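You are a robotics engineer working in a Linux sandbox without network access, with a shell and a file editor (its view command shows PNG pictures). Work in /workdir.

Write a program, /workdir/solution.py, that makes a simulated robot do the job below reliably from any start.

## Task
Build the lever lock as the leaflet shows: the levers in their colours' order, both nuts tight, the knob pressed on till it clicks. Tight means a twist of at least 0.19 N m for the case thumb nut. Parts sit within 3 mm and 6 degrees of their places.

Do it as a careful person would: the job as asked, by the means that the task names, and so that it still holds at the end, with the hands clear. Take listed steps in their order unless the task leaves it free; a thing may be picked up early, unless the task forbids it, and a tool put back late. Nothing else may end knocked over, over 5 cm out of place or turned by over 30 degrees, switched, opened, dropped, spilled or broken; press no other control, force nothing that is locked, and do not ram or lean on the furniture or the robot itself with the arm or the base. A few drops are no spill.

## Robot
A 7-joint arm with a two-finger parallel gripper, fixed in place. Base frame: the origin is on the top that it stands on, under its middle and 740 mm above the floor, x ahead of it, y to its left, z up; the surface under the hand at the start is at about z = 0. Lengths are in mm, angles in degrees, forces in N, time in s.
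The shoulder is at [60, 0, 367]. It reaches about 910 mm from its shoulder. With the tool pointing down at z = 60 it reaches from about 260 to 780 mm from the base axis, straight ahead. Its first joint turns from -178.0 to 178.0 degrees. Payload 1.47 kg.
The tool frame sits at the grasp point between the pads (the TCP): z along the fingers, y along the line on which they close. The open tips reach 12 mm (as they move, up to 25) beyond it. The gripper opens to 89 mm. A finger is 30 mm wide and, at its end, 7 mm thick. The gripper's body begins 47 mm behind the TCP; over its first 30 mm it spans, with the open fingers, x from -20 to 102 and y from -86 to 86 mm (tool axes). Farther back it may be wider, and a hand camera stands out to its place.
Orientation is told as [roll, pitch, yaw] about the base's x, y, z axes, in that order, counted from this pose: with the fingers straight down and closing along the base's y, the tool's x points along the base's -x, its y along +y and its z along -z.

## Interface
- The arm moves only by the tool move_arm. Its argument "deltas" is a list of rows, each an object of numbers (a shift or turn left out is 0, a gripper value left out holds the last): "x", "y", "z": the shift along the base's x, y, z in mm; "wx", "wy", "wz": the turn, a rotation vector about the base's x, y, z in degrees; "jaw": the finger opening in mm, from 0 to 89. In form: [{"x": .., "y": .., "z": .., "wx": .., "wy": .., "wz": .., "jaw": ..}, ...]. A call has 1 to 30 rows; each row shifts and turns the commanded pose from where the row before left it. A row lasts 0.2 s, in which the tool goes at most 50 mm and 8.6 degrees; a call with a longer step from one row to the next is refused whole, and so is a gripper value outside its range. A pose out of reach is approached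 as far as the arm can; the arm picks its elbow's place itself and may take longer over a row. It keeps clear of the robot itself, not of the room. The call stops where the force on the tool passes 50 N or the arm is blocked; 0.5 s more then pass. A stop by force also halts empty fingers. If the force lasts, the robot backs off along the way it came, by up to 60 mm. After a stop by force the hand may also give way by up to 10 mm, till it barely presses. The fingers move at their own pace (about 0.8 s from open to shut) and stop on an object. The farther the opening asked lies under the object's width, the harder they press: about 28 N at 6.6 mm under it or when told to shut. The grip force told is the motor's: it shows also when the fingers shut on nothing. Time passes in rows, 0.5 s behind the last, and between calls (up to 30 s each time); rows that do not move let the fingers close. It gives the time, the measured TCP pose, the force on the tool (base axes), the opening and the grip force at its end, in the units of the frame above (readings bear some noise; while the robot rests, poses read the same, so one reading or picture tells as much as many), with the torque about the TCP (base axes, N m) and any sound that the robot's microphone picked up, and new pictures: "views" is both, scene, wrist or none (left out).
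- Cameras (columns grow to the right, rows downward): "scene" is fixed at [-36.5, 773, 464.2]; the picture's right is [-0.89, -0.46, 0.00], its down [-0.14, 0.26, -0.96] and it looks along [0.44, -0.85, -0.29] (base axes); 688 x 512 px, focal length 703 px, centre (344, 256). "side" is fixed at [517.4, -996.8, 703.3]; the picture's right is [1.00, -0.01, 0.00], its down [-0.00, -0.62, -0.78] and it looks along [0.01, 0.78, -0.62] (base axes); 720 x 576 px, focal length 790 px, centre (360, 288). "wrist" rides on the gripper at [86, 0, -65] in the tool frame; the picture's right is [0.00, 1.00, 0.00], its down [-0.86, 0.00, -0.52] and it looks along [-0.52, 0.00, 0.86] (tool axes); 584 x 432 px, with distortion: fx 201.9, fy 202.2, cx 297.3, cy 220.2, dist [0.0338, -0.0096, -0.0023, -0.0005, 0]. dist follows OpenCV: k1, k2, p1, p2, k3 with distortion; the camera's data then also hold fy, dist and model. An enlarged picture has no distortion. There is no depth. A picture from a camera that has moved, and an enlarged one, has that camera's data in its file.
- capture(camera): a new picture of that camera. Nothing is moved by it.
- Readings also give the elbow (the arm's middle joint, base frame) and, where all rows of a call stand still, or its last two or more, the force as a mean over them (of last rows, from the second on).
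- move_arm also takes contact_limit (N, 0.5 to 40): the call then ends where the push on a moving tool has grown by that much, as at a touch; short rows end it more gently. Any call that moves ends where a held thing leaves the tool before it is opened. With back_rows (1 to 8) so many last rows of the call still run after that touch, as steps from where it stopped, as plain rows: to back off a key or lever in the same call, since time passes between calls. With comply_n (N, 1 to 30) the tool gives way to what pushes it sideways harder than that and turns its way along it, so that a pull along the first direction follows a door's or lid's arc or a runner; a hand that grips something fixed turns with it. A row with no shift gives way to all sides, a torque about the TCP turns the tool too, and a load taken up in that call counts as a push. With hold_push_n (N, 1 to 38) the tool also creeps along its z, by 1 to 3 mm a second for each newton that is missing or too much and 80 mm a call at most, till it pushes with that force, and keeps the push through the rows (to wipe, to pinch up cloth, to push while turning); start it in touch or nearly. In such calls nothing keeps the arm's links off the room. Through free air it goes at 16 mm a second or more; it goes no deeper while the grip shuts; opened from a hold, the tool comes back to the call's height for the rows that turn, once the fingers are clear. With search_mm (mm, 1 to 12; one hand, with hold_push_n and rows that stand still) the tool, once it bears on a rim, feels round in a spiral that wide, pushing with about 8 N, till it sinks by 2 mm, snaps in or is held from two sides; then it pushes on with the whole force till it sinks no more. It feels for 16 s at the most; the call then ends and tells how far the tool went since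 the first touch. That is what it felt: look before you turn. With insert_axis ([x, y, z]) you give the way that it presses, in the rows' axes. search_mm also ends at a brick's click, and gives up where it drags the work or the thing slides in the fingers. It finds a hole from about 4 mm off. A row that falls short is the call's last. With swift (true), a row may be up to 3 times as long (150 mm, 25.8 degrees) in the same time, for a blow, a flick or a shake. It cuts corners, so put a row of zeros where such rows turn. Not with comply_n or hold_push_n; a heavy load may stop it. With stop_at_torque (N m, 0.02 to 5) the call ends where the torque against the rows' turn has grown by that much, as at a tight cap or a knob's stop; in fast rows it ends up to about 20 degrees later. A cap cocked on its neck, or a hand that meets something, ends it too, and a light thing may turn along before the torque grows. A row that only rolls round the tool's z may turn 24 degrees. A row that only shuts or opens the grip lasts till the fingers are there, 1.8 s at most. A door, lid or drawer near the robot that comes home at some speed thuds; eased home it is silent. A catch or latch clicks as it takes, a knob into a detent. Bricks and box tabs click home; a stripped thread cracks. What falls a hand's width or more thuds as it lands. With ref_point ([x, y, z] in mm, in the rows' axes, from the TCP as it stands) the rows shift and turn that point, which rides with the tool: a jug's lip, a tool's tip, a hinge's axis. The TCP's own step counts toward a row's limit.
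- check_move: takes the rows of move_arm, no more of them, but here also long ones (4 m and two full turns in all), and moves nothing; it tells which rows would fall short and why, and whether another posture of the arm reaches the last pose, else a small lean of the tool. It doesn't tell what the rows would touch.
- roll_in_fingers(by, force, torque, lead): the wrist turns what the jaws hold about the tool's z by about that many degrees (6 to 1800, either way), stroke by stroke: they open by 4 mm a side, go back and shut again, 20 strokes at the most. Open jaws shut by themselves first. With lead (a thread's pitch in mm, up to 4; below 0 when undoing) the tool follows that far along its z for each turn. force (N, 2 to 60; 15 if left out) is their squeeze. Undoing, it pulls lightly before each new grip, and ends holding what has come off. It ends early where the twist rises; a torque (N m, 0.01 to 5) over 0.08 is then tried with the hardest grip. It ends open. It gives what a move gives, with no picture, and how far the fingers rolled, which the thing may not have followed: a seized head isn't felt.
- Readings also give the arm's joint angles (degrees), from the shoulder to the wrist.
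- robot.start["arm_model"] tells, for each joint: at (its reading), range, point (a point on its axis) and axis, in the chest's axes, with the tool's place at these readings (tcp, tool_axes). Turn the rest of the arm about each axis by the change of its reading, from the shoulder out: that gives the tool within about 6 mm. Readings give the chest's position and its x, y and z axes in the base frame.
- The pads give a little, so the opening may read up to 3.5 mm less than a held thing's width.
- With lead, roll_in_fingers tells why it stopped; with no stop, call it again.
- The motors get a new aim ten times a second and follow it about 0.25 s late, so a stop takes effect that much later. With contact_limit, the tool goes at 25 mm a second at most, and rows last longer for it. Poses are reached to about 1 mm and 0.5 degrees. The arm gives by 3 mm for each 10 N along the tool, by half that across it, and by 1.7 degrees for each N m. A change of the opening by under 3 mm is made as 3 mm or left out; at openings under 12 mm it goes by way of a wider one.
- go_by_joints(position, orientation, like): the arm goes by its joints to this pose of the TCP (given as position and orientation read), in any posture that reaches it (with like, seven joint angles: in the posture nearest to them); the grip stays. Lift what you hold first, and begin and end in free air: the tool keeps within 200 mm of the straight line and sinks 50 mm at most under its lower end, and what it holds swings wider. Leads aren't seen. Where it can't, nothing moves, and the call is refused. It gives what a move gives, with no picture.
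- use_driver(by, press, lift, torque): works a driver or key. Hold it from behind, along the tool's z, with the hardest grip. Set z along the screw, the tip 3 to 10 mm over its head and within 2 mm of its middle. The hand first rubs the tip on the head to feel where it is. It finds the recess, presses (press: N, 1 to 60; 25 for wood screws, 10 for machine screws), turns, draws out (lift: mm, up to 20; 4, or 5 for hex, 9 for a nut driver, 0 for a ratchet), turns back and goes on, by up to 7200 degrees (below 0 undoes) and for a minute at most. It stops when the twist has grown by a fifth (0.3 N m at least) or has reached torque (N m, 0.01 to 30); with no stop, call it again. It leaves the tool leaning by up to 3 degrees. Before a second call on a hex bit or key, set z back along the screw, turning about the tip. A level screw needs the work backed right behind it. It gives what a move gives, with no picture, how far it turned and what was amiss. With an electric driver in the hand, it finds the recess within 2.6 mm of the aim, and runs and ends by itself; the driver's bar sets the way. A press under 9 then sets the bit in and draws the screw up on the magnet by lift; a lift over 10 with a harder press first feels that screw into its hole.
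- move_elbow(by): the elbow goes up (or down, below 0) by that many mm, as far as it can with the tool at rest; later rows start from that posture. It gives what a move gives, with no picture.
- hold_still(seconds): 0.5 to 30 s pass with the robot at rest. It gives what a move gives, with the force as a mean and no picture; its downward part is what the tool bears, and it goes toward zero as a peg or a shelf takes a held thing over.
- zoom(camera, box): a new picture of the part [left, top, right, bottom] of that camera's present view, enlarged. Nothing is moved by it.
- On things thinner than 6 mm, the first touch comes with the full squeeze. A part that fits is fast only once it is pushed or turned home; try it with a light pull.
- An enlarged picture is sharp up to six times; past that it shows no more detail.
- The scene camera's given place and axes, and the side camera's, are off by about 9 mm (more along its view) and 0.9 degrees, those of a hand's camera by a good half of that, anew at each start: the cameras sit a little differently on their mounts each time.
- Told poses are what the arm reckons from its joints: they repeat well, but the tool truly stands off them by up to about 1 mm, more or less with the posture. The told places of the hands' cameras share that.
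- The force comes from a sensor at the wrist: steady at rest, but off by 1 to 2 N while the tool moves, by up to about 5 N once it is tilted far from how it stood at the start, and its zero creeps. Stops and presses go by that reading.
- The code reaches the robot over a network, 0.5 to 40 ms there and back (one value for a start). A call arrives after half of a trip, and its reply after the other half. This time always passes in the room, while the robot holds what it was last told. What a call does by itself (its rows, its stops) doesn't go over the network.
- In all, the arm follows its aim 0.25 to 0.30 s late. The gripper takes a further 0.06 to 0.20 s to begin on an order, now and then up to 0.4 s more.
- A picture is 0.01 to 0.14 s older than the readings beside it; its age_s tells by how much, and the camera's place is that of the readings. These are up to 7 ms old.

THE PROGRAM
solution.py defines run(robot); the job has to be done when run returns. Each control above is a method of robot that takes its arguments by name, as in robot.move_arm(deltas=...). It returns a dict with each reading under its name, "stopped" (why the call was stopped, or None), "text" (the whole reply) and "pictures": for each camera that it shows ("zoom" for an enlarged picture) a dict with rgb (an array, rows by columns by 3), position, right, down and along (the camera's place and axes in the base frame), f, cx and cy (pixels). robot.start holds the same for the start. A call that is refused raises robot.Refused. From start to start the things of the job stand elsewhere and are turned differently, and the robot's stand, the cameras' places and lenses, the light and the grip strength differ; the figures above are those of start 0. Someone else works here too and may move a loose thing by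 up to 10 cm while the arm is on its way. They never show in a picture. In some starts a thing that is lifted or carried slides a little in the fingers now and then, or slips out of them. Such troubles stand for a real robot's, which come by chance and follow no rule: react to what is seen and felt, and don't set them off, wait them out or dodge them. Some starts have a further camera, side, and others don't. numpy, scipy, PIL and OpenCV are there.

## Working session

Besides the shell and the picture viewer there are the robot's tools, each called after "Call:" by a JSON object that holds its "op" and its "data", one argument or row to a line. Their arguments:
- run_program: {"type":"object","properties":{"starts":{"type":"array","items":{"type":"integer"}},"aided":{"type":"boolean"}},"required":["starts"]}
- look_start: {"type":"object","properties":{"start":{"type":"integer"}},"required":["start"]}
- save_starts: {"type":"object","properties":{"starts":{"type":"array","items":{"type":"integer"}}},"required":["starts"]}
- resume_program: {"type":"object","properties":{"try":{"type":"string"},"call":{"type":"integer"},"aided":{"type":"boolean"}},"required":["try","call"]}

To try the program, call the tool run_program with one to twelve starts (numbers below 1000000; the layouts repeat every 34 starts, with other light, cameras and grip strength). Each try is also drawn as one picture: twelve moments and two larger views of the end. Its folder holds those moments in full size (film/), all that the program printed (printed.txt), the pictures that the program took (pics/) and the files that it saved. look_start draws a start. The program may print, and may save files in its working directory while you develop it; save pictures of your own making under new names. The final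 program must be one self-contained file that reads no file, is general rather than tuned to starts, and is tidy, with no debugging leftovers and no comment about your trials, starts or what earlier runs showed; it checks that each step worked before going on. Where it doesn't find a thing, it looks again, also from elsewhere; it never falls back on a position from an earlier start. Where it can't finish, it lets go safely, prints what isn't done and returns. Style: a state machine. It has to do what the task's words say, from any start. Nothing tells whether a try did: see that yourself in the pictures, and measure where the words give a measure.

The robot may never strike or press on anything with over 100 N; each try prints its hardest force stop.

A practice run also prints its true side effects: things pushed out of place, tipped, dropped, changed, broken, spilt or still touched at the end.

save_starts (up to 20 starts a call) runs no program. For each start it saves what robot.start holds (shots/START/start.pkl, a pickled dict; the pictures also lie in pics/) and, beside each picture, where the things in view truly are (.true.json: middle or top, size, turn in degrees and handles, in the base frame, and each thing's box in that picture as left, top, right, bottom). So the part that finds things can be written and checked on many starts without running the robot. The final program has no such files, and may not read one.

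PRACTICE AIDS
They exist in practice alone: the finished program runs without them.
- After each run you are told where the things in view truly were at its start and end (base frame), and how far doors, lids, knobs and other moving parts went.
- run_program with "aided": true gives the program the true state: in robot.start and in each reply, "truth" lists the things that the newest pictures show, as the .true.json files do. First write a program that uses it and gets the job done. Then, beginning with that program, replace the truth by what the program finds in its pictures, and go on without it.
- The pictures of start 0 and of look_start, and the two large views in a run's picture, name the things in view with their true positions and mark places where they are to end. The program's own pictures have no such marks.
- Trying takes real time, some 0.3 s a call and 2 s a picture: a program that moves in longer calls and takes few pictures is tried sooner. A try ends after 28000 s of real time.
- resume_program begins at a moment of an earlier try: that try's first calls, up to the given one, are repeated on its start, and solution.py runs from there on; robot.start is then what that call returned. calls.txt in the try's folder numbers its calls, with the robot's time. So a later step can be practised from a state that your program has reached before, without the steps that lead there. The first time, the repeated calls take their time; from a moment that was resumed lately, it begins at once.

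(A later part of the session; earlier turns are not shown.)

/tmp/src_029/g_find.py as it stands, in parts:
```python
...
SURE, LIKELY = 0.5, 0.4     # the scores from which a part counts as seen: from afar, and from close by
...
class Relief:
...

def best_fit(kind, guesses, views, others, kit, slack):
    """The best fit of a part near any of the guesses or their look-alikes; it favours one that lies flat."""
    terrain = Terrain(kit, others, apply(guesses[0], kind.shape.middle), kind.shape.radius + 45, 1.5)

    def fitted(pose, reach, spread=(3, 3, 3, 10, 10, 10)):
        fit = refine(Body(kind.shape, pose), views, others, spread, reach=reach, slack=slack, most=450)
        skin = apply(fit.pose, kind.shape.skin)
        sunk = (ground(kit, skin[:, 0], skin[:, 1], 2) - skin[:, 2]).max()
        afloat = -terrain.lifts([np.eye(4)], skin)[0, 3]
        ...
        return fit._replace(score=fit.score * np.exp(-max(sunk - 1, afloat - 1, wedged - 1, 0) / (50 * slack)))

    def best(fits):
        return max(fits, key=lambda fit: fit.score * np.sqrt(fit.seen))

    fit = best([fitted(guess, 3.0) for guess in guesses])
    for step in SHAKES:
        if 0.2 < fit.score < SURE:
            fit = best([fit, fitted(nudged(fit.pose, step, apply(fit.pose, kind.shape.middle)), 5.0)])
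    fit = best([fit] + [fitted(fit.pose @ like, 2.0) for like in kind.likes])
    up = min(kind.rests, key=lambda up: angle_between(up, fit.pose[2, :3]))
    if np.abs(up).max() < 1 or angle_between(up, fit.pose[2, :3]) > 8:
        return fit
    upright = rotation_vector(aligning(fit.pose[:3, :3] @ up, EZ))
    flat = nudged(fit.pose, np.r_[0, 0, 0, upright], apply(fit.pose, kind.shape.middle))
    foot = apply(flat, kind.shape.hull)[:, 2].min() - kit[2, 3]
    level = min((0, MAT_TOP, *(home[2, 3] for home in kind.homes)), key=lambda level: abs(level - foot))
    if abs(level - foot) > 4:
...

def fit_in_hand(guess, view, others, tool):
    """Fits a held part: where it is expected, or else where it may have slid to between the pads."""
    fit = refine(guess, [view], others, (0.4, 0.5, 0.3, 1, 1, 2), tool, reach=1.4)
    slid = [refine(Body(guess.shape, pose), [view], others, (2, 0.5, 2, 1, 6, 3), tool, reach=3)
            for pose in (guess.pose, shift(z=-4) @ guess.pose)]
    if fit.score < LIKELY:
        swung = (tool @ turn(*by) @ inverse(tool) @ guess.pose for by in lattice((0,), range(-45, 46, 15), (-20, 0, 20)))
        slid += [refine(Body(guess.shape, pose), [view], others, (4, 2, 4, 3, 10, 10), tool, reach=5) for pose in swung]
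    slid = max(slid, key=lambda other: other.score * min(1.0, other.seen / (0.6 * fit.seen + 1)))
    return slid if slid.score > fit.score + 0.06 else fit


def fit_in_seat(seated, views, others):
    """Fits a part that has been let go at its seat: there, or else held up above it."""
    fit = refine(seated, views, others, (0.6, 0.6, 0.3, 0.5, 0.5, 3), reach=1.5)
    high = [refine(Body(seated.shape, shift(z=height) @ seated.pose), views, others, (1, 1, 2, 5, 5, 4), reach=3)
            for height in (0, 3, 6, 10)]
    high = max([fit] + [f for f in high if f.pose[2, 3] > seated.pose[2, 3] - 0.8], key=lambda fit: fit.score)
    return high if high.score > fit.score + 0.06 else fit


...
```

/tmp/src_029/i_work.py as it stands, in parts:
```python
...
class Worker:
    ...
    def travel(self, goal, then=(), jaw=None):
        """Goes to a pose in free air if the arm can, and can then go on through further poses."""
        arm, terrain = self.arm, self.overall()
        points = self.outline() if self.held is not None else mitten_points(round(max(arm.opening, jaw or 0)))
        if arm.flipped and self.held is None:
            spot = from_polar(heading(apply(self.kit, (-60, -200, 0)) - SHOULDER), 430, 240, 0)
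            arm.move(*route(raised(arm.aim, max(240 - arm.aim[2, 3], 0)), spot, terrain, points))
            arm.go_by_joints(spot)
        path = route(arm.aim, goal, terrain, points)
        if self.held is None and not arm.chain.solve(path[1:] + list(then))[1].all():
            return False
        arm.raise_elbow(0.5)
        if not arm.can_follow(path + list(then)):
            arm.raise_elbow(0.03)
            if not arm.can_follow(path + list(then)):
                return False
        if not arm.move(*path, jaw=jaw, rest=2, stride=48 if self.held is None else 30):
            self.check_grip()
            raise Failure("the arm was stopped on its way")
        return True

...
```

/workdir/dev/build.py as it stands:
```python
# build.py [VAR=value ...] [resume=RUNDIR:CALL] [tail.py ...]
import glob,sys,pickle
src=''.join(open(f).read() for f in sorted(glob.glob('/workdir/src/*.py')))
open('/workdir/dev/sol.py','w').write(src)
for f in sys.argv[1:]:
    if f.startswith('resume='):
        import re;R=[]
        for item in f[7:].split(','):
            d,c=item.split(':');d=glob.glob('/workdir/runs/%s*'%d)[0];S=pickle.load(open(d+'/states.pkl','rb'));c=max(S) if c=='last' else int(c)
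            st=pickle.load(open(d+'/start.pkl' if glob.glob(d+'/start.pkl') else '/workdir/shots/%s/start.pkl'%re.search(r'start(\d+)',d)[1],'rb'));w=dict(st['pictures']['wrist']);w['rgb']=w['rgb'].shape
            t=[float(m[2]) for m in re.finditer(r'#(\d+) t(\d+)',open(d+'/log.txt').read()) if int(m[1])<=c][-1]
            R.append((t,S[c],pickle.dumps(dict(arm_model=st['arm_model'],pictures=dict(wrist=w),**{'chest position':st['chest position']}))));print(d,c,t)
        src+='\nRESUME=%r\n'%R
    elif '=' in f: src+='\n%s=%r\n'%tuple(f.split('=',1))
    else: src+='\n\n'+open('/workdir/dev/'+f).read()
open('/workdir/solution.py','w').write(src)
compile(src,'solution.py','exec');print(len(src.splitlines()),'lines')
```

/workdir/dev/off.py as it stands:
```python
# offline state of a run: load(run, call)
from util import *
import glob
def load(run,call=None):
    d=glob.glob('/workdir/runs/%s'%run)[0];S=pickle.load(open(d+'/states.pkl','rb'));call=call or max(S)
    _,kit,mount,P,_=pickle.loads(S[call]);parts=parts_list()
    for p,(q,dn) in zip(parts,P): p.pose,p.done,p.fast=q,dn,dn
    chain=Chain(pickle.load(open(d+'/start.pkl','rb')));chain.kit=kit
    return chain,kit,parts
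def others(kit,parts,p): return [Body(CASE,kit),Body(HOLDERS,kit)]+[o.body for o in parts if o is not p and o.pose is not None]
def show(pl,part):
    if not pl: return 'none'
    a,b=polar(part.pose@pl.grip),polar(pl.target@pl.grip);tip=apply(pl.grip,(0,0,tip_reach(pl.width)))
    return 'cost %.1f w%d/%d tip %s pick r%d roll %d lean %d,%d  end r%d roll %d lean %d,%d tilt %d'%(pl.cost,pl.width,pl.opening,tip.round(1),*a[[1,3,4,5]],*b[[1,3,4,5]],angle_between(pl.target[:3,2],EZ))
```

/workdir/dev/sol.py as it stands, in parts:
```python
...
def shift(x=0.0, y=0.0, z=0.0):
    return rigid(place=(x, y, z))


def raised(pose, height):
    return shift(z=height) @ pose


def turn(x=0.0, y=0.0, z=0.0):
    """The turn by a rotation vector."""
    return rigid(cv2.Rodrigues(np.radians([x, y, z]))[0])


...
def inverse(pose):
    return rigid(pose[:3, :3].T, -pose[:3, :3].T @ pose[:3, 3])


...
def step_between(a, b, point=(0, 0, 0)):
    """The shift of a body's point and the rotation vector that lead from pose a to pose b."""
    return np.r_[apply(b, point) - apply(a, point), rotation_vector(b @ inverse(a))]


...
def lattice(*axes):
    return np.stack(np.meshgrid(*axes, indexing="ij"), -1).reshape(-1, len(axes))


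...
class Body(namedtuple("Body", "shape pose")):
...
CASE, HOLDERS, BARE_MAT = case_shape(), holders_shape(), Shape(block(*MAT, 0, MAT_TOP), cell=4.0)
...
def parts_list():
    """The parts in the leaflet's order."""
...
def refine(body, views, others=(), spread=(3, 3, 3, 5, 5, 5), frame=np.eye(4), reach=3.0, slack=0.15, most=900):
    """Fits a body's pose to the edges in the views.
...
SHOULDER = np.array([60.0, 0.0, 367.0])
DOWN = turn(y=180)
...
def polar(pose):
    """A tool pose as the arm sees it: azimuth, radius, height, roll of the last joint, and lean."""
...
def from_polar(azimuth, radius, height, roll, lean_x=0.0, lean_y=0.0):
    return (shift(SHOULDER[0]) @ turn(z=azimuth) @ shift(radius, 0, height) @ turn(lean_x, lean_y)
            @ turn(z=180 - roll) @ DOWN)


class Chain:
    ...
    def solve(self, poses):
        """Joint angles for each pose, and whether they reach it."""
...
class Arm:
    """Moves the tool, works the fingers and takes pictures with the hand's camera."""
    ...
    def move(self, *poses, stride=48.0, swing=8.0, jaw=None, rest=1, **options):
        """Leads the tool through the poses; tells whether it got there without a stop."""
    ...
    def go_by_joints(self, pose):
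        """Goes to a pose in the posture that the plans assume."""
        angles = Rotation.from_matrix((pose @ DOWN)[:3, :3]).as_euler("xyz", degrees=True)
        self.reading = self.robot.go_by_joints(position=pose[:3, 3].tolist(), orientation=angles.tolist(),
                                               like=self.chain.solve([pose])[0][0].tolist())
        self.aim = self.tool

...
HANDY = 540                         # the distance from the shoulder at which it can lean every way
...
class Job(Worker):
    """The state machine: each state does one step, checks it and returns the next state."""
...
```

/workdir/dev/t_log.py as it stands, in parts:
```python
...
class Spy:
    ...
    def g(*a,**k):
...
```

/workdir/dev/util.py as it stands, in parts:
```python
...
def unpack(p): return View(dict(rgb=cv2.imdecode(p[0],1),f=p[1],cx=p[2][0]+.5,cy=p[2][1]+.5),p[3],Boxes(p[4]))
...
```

View /workdir/dev/s.png

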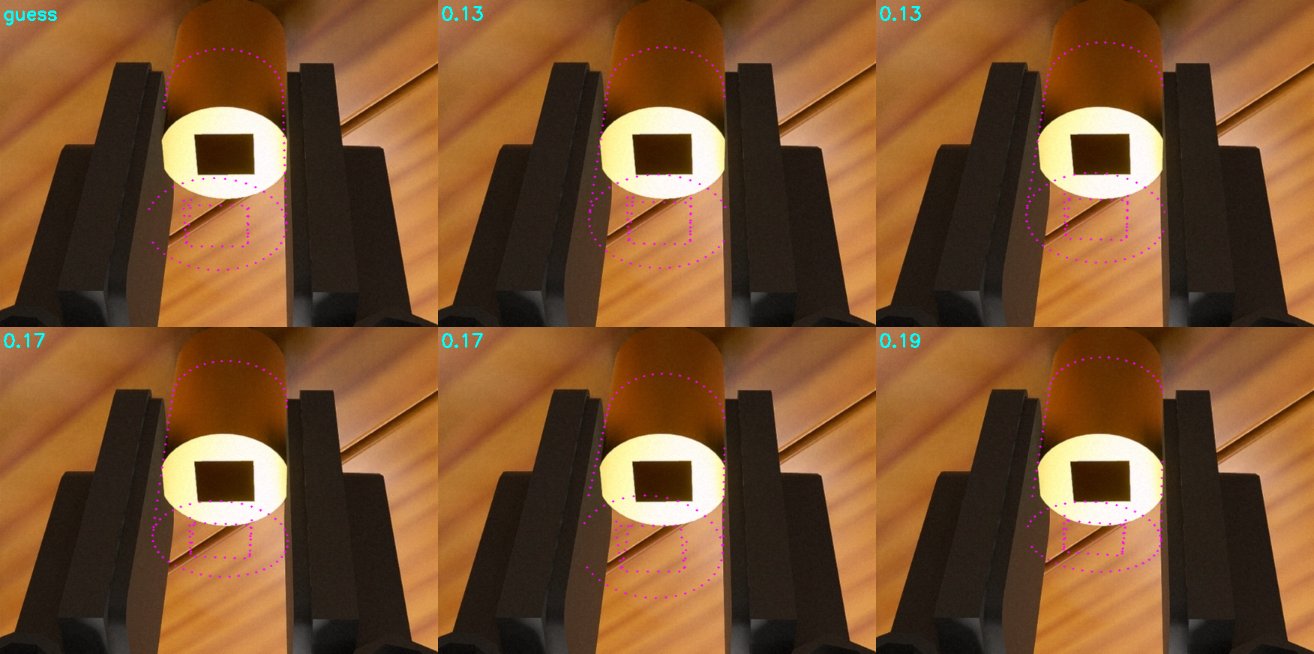

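```bash
cd /workdir && dev/E <<'E'
cut('src/g_find.py','def fit_in_hand','def fit_in_seat','''def fit_in_hand(guess, view, others, tool):
    """Fits a held part: where it is expected, or else where it may have slid to between the pads."""
    def fitted(poses, spread, reach):
        return [refine(Body(guess.shape, pose), [view], others, spread, tool, reach) for pose in poses]

    fit, = fitted([guess.pose], (0.4, 0.5, 0.3, 1, 1, 2), 1.4)
    slid = strongest(fitted([guess.pose, raised(guess.pose, -4)], (2, 0.5, 2, 1, 6, 3), 3))
    if max(fit.score, slid.score) < LIKELY:
        pads = tool @ shift(z=15)
        poses = [raised(pads @ turn(0, swing, spin) @ inverse(pads) @ guess.pose, -fall)
                 for swing, spin, fall in lattice(range(-45, 46, 15), (-20, 0, 20), (0, 7, 14))]
        slid = strongest([slid] + fitted(poses, (4, 2, 4, 3, 10, 10), 5))
    return slid if slid.score > fit.score + 0.06 else fit


''')
sub('src/g_find.py','''    def best(fits):
        return max(fits, key=lambda fit: fit.score * np.sqrt(fit.seen))

    fit = best([fitted''','''    fit = strongest([fitted''','fit = best([fit, fitted','fit = strongest([fit, fitted','fit = best([fit] + ','fit = strongest([fit] + ','''def best_fit(''','''def strongest(fits):
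    """The fit that the pictures bear out best; of two equal scores, the one from more edges counts for more."""
    return max(fits, key=lambda fit: fit.score * np.sqrt(fit.seen))


def best_fit(''')
E
cat > dev/t_flip.py <<'E'
def run(robot):
    job=Job.__new__(Job);d=pickle.loads(RESUME[0][2]);d['pictures']['wrist']['rgb']=np.zeros(d['pictures']['wrist']['rgb'],np.uint8)
    class R:
        start={**robot.hold_still(seconds=.5),**d}
        def __getattr__(s,n): return getattr(robot,n)
    arm=Arm(R());az=polar(arm.aim)[0];print(arm.reading['joint angles'])
    for r,z in ((560,240),(430,240),(560,240)):
        p=from_polar(az,r,z,0);print('like',arm.chain.solve([p])[0][0].round())
        t=arm.reading['time_s'];arm.go_by_joints(p);print(arm.reading['joint angles'],arm.reading['time_s']-t,arm.reading['text'][:300].replace('\n','|'))
E
python3 dev/build.py resume=029_start64:365 t_flip.py 2>&1 | tail -3; python3 - <<'E'
import pickle;print(sorted(pickle.load(open('/workdir/runs/029_start64/states.pkl','rb'))))
E
```

```text
    R.append((t,S[c],pickle.dumps(dict(arm_model=st['arm_model'],pictures=dict(wrist=w),**{'chest position':st['chest position']}))));print(d,c,t)
                ~^^^
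KeyError: 365
[95, 125, 152, 189, 215, 241, 268, 296, 311, 337, 372, 408, 485, 528, 551, 579, 605, 635, 661, 689, 724, 748, 770, 872, 977, 1004, 1041, 1075]
```

```bash
cd /workdir && python3 dev/build.py resume=029_start64:189 t_flip.py && sed -i 's/^def run(robot):\n    job=Job.__new__/XX/' solution.py && echo 'import pickle' >> solution.py && dev/L 029_start64 165 190 220 | grep -E ' j\[' | sed 's/F\[.*j\[/j[/'
```

```text
/workdir/runs/029_start64 189 228.0
2273 lines
#169 t218 n14 d[209.1 -153.5 56.1] -> [-94.0 -47.9 113.5] j[12 21 -52 139 23 51 -15] stopped in row 7: the held thing left the tool; the commanded pose is now the measured one st
#172 t222 n8 d[-10.3 92.7 122.3] -> [-166.8 9.9 236.3] j[10 -43 -38 162 -30 58 24] 
#178 t224 n7 d[-105.4 -30.5 -0.2] -> [-219.9 -86.1 236.1] j[-14 -65 -37 172 -35 72 29] 
#183 t226 move_e n0 d[0.0 0.0 0.0] by=250 -> [-219.9 -86.2 236.1] j[-17 -64 -34 172 -32 71 27]  out of reach, approached as far as the arm can:row 1
#185 t228 n7 d[91.5 -79.3 -0.1] -> [-98.4 -77.2 235.6] j[2 -31 -48 153 -29 52 22] 
```

Call:
{"op": "resume_program", "data": {
  "try": "029_start64",
  "call": 175,
  "aided": true
}}

```text
start 64: the program ran to its end; ended at 228 s after 4 calls; force stops 0; side effects: none; picture: runs/030_start64/film.png
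truly, at the start (base frame, mm): dead bolt middle [246.0, -199.0, 31.0], turned 45.0 degrees; red lock lever middle [269.0, -32.0, 21.0], turned -45.0 degrees; yellow lock lever middle [187.0, -114.0, 21.0], turned -45.0 degrees; green lock lever middle [310.0, 9.0, 21.0], turned -45.0 degrees; blue lock lever middle [146.0, -155.0, 21.0], turned -45.0 degrees; white lock lever middle [228.0, -73.0, 21.0], turned -45.0 degrees; key curtain middle [515.0, -450.0, 23.0], turned -136.0 degrees; latch follower middle [481.0, -583.0, 14.0], turned -79.0 degrees; latch bolt middle [412.0, -93.0, 20.0], turned 127.0 degrees; bolt keep middle [331.0, -478.0, 16.0], turned 58.0 degrees; clear lock cover middle [627.0, -366.0, 27.0], turned -45.0 degrees; knob spindle middle [357.0, -364.0, 41.0], turned -45.0 degrees; bit key middle [403.0, -410.0, 53.0], turned -45.0 degrees; case thumb nut middle [254.0, -388.0, 7.0], turned 19.0 degrees; case thumb nut middle [344.0, -412.0, 12.0], turned 133.0 degrees; door knob middle [573.0, -488.0, 33.0], turned -45.0 degrees
truly, at the end (base frame, mm): dead bolt middle [413.0, -284.0, 46.0], turned -45.0 degrees; red lock lever middle [396.0, -267.0, 39.0], turned -45.0 degrees; yellow lock lever middle [253.0, -173.0, 13.0], turned -44.0 degrees; green lock lever middle [310.0, 9.0, 21.0], turned -45.0 degrees; blue lock lever middle [146.0, -155.0, 21.0], turned -45.0 degrees; white lock lever middle [228.0, -73.0, 21.0], turned -45.0 degrees; key curtain middle [515.0, -450.0, 23.0], turned -136.0 degrees; latch follower middle [481.0, -583.0, 14.0], turned -79.0 degrees; latch bolt middle [412.0, -93.0, 20.0], turned 127.0 degrees; bolt keep middle [331.0, -478.0, 16.0], turned 58.0 degrees; clear lock cover middle [627.0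, -366.0, 27.0], turned -45.0 degrees; knob spindle middle [357.0, -364.0, 41.0], turned -45.0 degrees; bit key middle [403.0, -410.0, 53.0], turned -45.0 degrees; case thumb nut middle [254.0, -388.0, 7.0], turned 19.0 degrees; case thumb nut middle [344.0, -412.0, 12.0], turned 132.0 degrees; door knob middle [573.0, -488.0, 33.0], turned -45.0 degrees
[10.0, -42.7, -38.5, 162.1, -29.9, 57.6, 24.1]
like [-27.  22.   0. 103.  -0.  55.  -0.]
[-26.5, 22.1, -0.6, 102.6, 0.4, 55.4, -0.4] 2.0999999999999943 time_s: 225.2|position: [558.9, -254.9, 240.3]|orientation: [-0.1, -0.1, 153.0]|ft_force: [-0.2, 0.1, 0.5]|wrist_torque: [0.0, -0.03, 0.0]|width: 88.8|gripper_force: 0.1|joint angles: [-26.5, 22.1, -0.6, 102.6, 0.4, 55.4, -0.4]|elbow: [201.8, -72.1, 618.9]|chest position: [-0.1, 0.2, 367.0]|chest ax
like [-27.  -1.   0. 133.  -0.  48.  -0.]
[-26.0, -0.8, -1.2, 133.3, 0.0, 47.5, -0.1] 1.4000000000000057 time_s: 226.6|position: [442.0, -195.4, 239.7]|orientation: [-0.1, 0.0, 153.0]|ft_force: [0.1, 0.2, -0.1]|wrist_torque: [-0.02, 0.01, -0.01]|width: 88.8|gripper_force: 0.0|joint angles: [-26.0, -0.8, -1.2, 133.3, 0.0, 47.5, -0.1]|elbow: [103.0, -22.1, 660.9]|chest position: [-0.1, 0.2, 367.0]|chest 
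like [-27.  22.   0. 103.  -0.  55.  -0.]
[-25.8, 22.3, -1.5, 102.4, 0.8, 55.6, -0.6] 1.4000000000000057 time_s: 228.0|position: [558.8, -255.3, 239.7]|orientation: [-0.1, -0.3, 153.0]|ft_force: [-0.5, 0.6, -0.3]|wrist_torque: [-0.08, -0.07, 0.01]|width: 88.8|gripper_force: 0.1|joint angles: [-25.8, 22.3, -1.5, 102.4, 0.8, 55.6, -0.6]|elbow: [203.2, -71.0, 618.2]|chest position: [-0.1, 0.2, 367.0]|ches
```

Call:
{"op": "resume_program", "data": {
  "try": "029_start64",
  "call": 454,
  "aided": true
}}

```text
start 64: the program ran to its end; ended at 590 s after 4 calls; force stops 0; side effects: none; picture: runs/031_start64/film.png
truly, at the start (base frame, mm): dead bolt middle [246.0, -199.0, 31.0], turned 45.0 degrees; red lock lever middle [269.0, -32.0, 21.0], turned -45.0 degrees; yellow lock lever middle [187.0, -114.0, 21.0], turned -45.0 degrees; green lock lever middle [310.0, 9.0, 21.0], turned -45.0 degrees; blue lock lever middle [146.0, -155.0, 21.0], turned -45.0 degrees; white lock lever middle [228.0, -73.0, 21.0], turned -45.0 degrees; key curtain middle [515.0, -450.0, 23.0], turned -136.0 degrees; latch follower middle [481.0, -583.0, 14.0], turned -79.0 degrees; latch bolt middle [412.0, -93.0, 20.0], turned 127.0 degrees; bolt keep middle [331.0, -478.0, 16.0], turned 58.0 degrees; clear lock cover middle [627.0, -366.0, 27.0], turned -45.0 degrees; knob spindle middle [357.0, -364.0, 41.0], turned -45.0 degrees; bit key middle [403.0, -410.0, 53.0], turned -45.0 degrees; case thumb nut middle [254.0, -388.0, 7.0], turned 19.0 degrees; case thumb nut middle [344.0, -412.0, 12.0], turned 133.0 degrees; door knob middle [573.0, -488.0, 33.0], turned -45.0 degrees
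truly, at the end (base frame, mm): dead bolt middle [413.0, -284.0, 46.0], turned -45.0 degrees; red lock lever middle [396.0, -267.0, 38.0], turned -45.0 degrees; yellow lock lever middle [396.0, -267.0, 41.0], turned -45.0 degrees; blue lock lever middle [396.0, -267.0, 47.0], turned -45.0 degrees; white lock lever middle [397.0, -267.0, 50.0], turned -45.0 degrees; key curtain middle [515.0, -450.0, 23.0], turned -136.0 degrees; latch follower middle [402.0, -575.0, 14.0], turned -102.0 degrees; latch bolt middle [412.0, -93.0, 20.0], turned 127.0 degrees; bolt keep middle [331.0, -478.0, 16.0], turned 58.0 degrees; clear lock cover middle [627.0, -366.0, 27.0], turned -45.0 degrees; knob spindle middle [357.0, -364.0, 41.0], turned -45.0 degrees; bit key middle [403.0, -410.0, 53.0], turned -45.0 degrees; case thumb nut middle [254.0, -388.0, 7.0], turned 19.0 degrees; case thumb nut middle [344.0, -412.0, 12.0], turned 132.0 degrees; door knob middle [573.0, -488.0, 33.0], turned -45.0 degrees; rim lock case middle [421.0, -258.0, 43.0], turned -45.0 degrees
[-60.8, 10.8, -11.4, 120.9, 7.8, 45.7, -15.4]
like [-71.  22.   0. 103.  -0.  55.   0.]
[-69.4, 22.0, -1.5, 102.9, 0.6, 55.1, -0.4] 1.1000000000000227 time_s: 587.4|position: [244.6, -528.5, 240.1]|orientation: [0.1, 0.0, 109.3]|ft_force: [-0.1, 0.8, 0.3]|wrist_torque: [-0.09, -0.03, 0.0]|width: 88.3|gripper_force: 0.0|joint angles: [-69.4, 22.0, -1.5, 102.9, 0.6, 55.1, -0.4]|elbow: [115.1, -148.9, 619.1]|chest position: [-0.1, 0.2, 367.0]|chest a
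like [-71.  -1.   0. 133.  -0.  48.   0.]
[-67.8, -0.9, -2.9, 133.4, -0.1, 47.3, 0.1] 1.5 time_s: 588.9|position: [202.0, -405.6, 240.1]|orientation: [0.1, 0.2, 109.4]|ft_force: [-0.3, 0.2, 0.4]|wrist_torque: [0.0, -0.06, 0.0]|width: 88.3|gripper_force: 0.0|joint angles: [-67.8, -0.9, -2.9, 133.4, -0.1, 47.3, 0.1]|elbow: [76.0, -45.1, 660.9]|chest position: [-0.1, 0.2, 367.0]|chest axes:
like [-71.  22.   0. 103.  -0.  55.   0.]
[-67.3, 22.2, -3.9, 102.7, 1.7, 55.2, -1.2] 1.3999999999999773 time_s: 590.3|position: [245.3, -528.9, 239.9]|orientation: [0.1, 0.0, 109.4]|ft_force: [0.0, 0.8, 0.6]|wrist_torque: [-0.09, 0.0, 0.0]|width: 88.3|gripper_force: 0.1|joint angles: [-67.3, 22.2, -3.9, 102.7, 1.7, 55.2, -1.2]|elbow: [118.2, -148.0, 619.2]|chest position: [-0.1, 0.2, 367.0]|chest axes
```

```bash
cd /workdir && cat > dev/t_flip.py <<'E'
def run(robot):
    job=Job(robot);job.start();arm=job.arm;az=-60
    def go(r,z,like=None):
        p=from_polar(az,r,z,0);t=arm.reading['time_s']
        try:
            if like is None: arm.go_by_joints(p)
            else:
                a=Rotation.from_matrix((p@DOWN)[:3,:3]).as_euler('xyz',degrees=True);arm.reading=robot.go_by_joints(position=p[:3,3].tolist(),orientation=a.tolist(),like=like);arm.aim=arm.tool
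        except robot.Refused as e: print('refused',e)
        print(r,like is None,np.round(arm.reading['joint angles']),round(arm.reading['time_s']-t,1),arm.flipped)
    def mv(r): arm.move(from_polar(az,r,240,0));print('  move',r,np.round(arm.reading['joint angles']))
    F=[110,-22,-165,103,0,55,0]
    mv(430);go(560,240,F);mv(430);go(560,240)
    go(560,240,F);go(560,240);go(500,240)
    go(560,240,[-60,22,0,103,175,-55,175]);mv(430);go(560,240)
E
python3 dev/build.py t_flip.py
```

```text
2277 lines
```

Call:
{"op": "run_program", "data": {
  "starts": [0],
  "aided": true
}}

```text
start 0: the program ran to its end; ended at 31 s after 12 calls; force stops 0; side effects: none; picture: runs/032_start0/film.png
truly, at the start (base frame, mm): dead bolt middle [387.0, -129.0, 31.0], turned 45.0 degrees; red lock lever middle [411.0, 39.0, 21.0], turned -45.0 degrees; yellow lock lever middle [329.0, -43.0, 21.0], turned -45.0 degrees; green lock lever middle [452.0, 80.0, 21.0], turned -45.0 degrees; blue lock lever middle [288.0, -84.0, 21.0], turned -45.0 degrees; white lock lever middle [370.0, -2.0, 21.0], turned -45.0 degrees; key curtain middle [653.0, -369.0, 23.0], turned -96.0 degrees; latch follower middle [696.0, -504.0, 25.0], turned 43.0 degrees; latch bolt middle [665.0, -94.0, 20.0], turned -44.0 degrees; bolt keep middle [583.0, -490.0, 16.0], turned 28.0 degrees; clear lock cover middle [769.0, -295.0, 27.0], turned -45.0 degrees; knob spindle middle [499.0, -293.0, 41.0], turned -45.0 degrees; bit key middle [544.0, -339.0, 53.0], turned -45.0 degrees; case thumb nut middle [462.0, -383.0, 7.0], turned 88.0 degrees; case thumb nut middle [384.0, -304.0, 7.0], turned 144.0 degrees; door knob middle [747.0, -436.0, 33.0], turned 126.0 degrees
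truly, at the end (base frame, mm): dead bolt middle [387.0, -129.0, 31.0], turned 45.0 degrees; red lock lever middle [411.0, 39.0, 21.0], turned -45.0 degrees; yellow lock lever middle [329.0, -43.0, 21.0], turned -45.0 degrees; green lock lever middle [452.0, 80.0, 21.0], turned -45.0 degrees; blue lock lever middle [288.0, -84.0, 21.0], turned -45.0 degrees; white lock lever middle [370.0, -2.0, 21.0], turned -45.0 degrees; key curtain middle [653.0, -369.0, 23.0], turned -96.0 degrees; latch follower middle [696.0, -504.0, 25.0], turned 43.0 degrees; latch bolt middle [665.0, -94.0, 20.0], turned -44.0 degrees; bolt keep middle [583.0, -490.0, 16.0], turned 28.0 degrees; clear lock cover middle [769.0, -295.0, 27.0], turned -45.0 degrees; knob spindle middle [499.0, -293.0, 41.0], turned -45.0 degrees; bit key middle [544.0, -339.0, 53.0], turned -45.0 degrees; case thumb nut middle [462.0, -383.0, 7.0], turned 88.0 degrees; case thumb nut middle [384.0, -304.0, 7.0], turned 144.0 degrees; door knob middle [747.0, -436.0, 33.0], turned 126.0 degrees
  move 430 [ -7.  -1. -53. 133.  -1.  48.   1.]
560 False [ 104.  -23. -162.  102.   -9.   56.    6.] 2.9 True
  move 430 [  85.    1. -146.  134.    1.   47.   -1.]
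560 True [-60.  22.   0. 103.   0.  55.  -0.] 3.6 False
560 False [ 104.  -23. -161.  103.   -9.   55.    6.] 4.0 True
560 True [-60.  22.   0. 103.  -0.  55.   0.] 3.9 False
500 True [-60.  11.  -0. 118.  -0.  51.   0.] 1.0 False
560 False [-59.  22.  -1. 102.   0.  55.  -0.] 1.1 False
  move 430 [-58.  -1.  -2. 134.   0.  47.   0.]
560 True [-60.  22.   0. 103.   0.  55.   0.] 1.4 False
```

```bash
cd /workdir && dev/E <<'E'
sub('src/i_work.py',"- SHOULDER), 430, 240, 0)","- SHOULDER), HANDY, 240, 0)")
E
python3 dev/build.py t_log.py && for r in runs/02[12459]_*; do n=$(grep -c 'left the tool' $r/log.txt); [ $n -gt 0 ] && echo "$r $n: $(grep -B0 -E 'left the tool' $r/log.txt | sed -E 's/.*#([0-9]+) t[0-9]+ move_a (n[0-9]+).*-> (\[[^]]*\]).*in row ([0-9]+).*/#\1 \4\/\2 \3/' | tr '\n' ';') $(grep '!!' $r/log.txt | grep slipped | awk '{print $4}' | tr '\n' ' ')"; done; ls -d runs/02[12459]_* | wc -l; cd dev; python3 - <<'E'
from off import *
parts=parts_list();shapes=[CASE,HOLDERS]+[p.kind.shape for p in parts]
name,si,guess,o,views,oth,tool,kit=pickle.load(open('../runs/029_start64/F36.pkl','rb'));V=[unpack(v) for v in views];O=[Body(shapes[i],p) for i,p in oth];sh=shapes[si]
t=time.time();g=fit_in_hand(Body(sh,guess),V[0],O,tool);d=step_between(guess,g.pose,sh.middle);print(round(g.score,2),round(g.seen),np.r_[d[:3]@tool[:3,:3],d[3:]@tool[:3,:3]].round(1),time.time()-t)
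E
```

```text
2342 lines
runs/021_start10 2: #446 6/n30 [45.6 -216.3 112.1];--;#499 6/n20 [7.5 -196.0 92.7]; first first 
runs/021_start14 1: #262 7/n17 [148.3 -24.6 117.9]; follower 
runs/021_start28 1: #334 5/n7 [-40.9 24.3 86.6]; follower 
runs/024_start14 3: #315 5/n17 [164.6 -33.3 101.6];--;#652 6/n18 [112.1 -196.7 124.8];--;#687 5/n18 [107.0 -212.4 115.9]; follower latch latch 
runs/024_start27 1: #402 4/n14 [196.3 -65.1 111.3]; latch 
runs/024_start6 1: #449 6/n6 [32.1 -25.7 90.6]; red 
runs/025_start14 1: #398 10/n17 [-45.5 54.3 100.5]; latch 
runs/025_start22 2: #630 5/n9 [222.0 -251.9 84.2];--;#672 5/n7 [218.6 -269.8 85.8]; yellow yellow keep keep 
runs/025_start28 1: #677 7/n8 [45.7 -119.8 102.5]; spindle 
runs/029_start64 5: #169 7/n14 [-94.0 -47.9 113.5];--;#353 7/n21 [173.0 -139.7 126.6];--;#388 19/n21 [184.7 -75.9 86.6];--;#507 4/n15 [172.0 -74.9 100.2];--;#705 8/n30 [10.0 -171.4 95.7]; yellow follower follower follower first 
44
0.73 94 [ 2.1  0.7 11.3  0.2 -0.1  0.5] 0.7773721218109131
```

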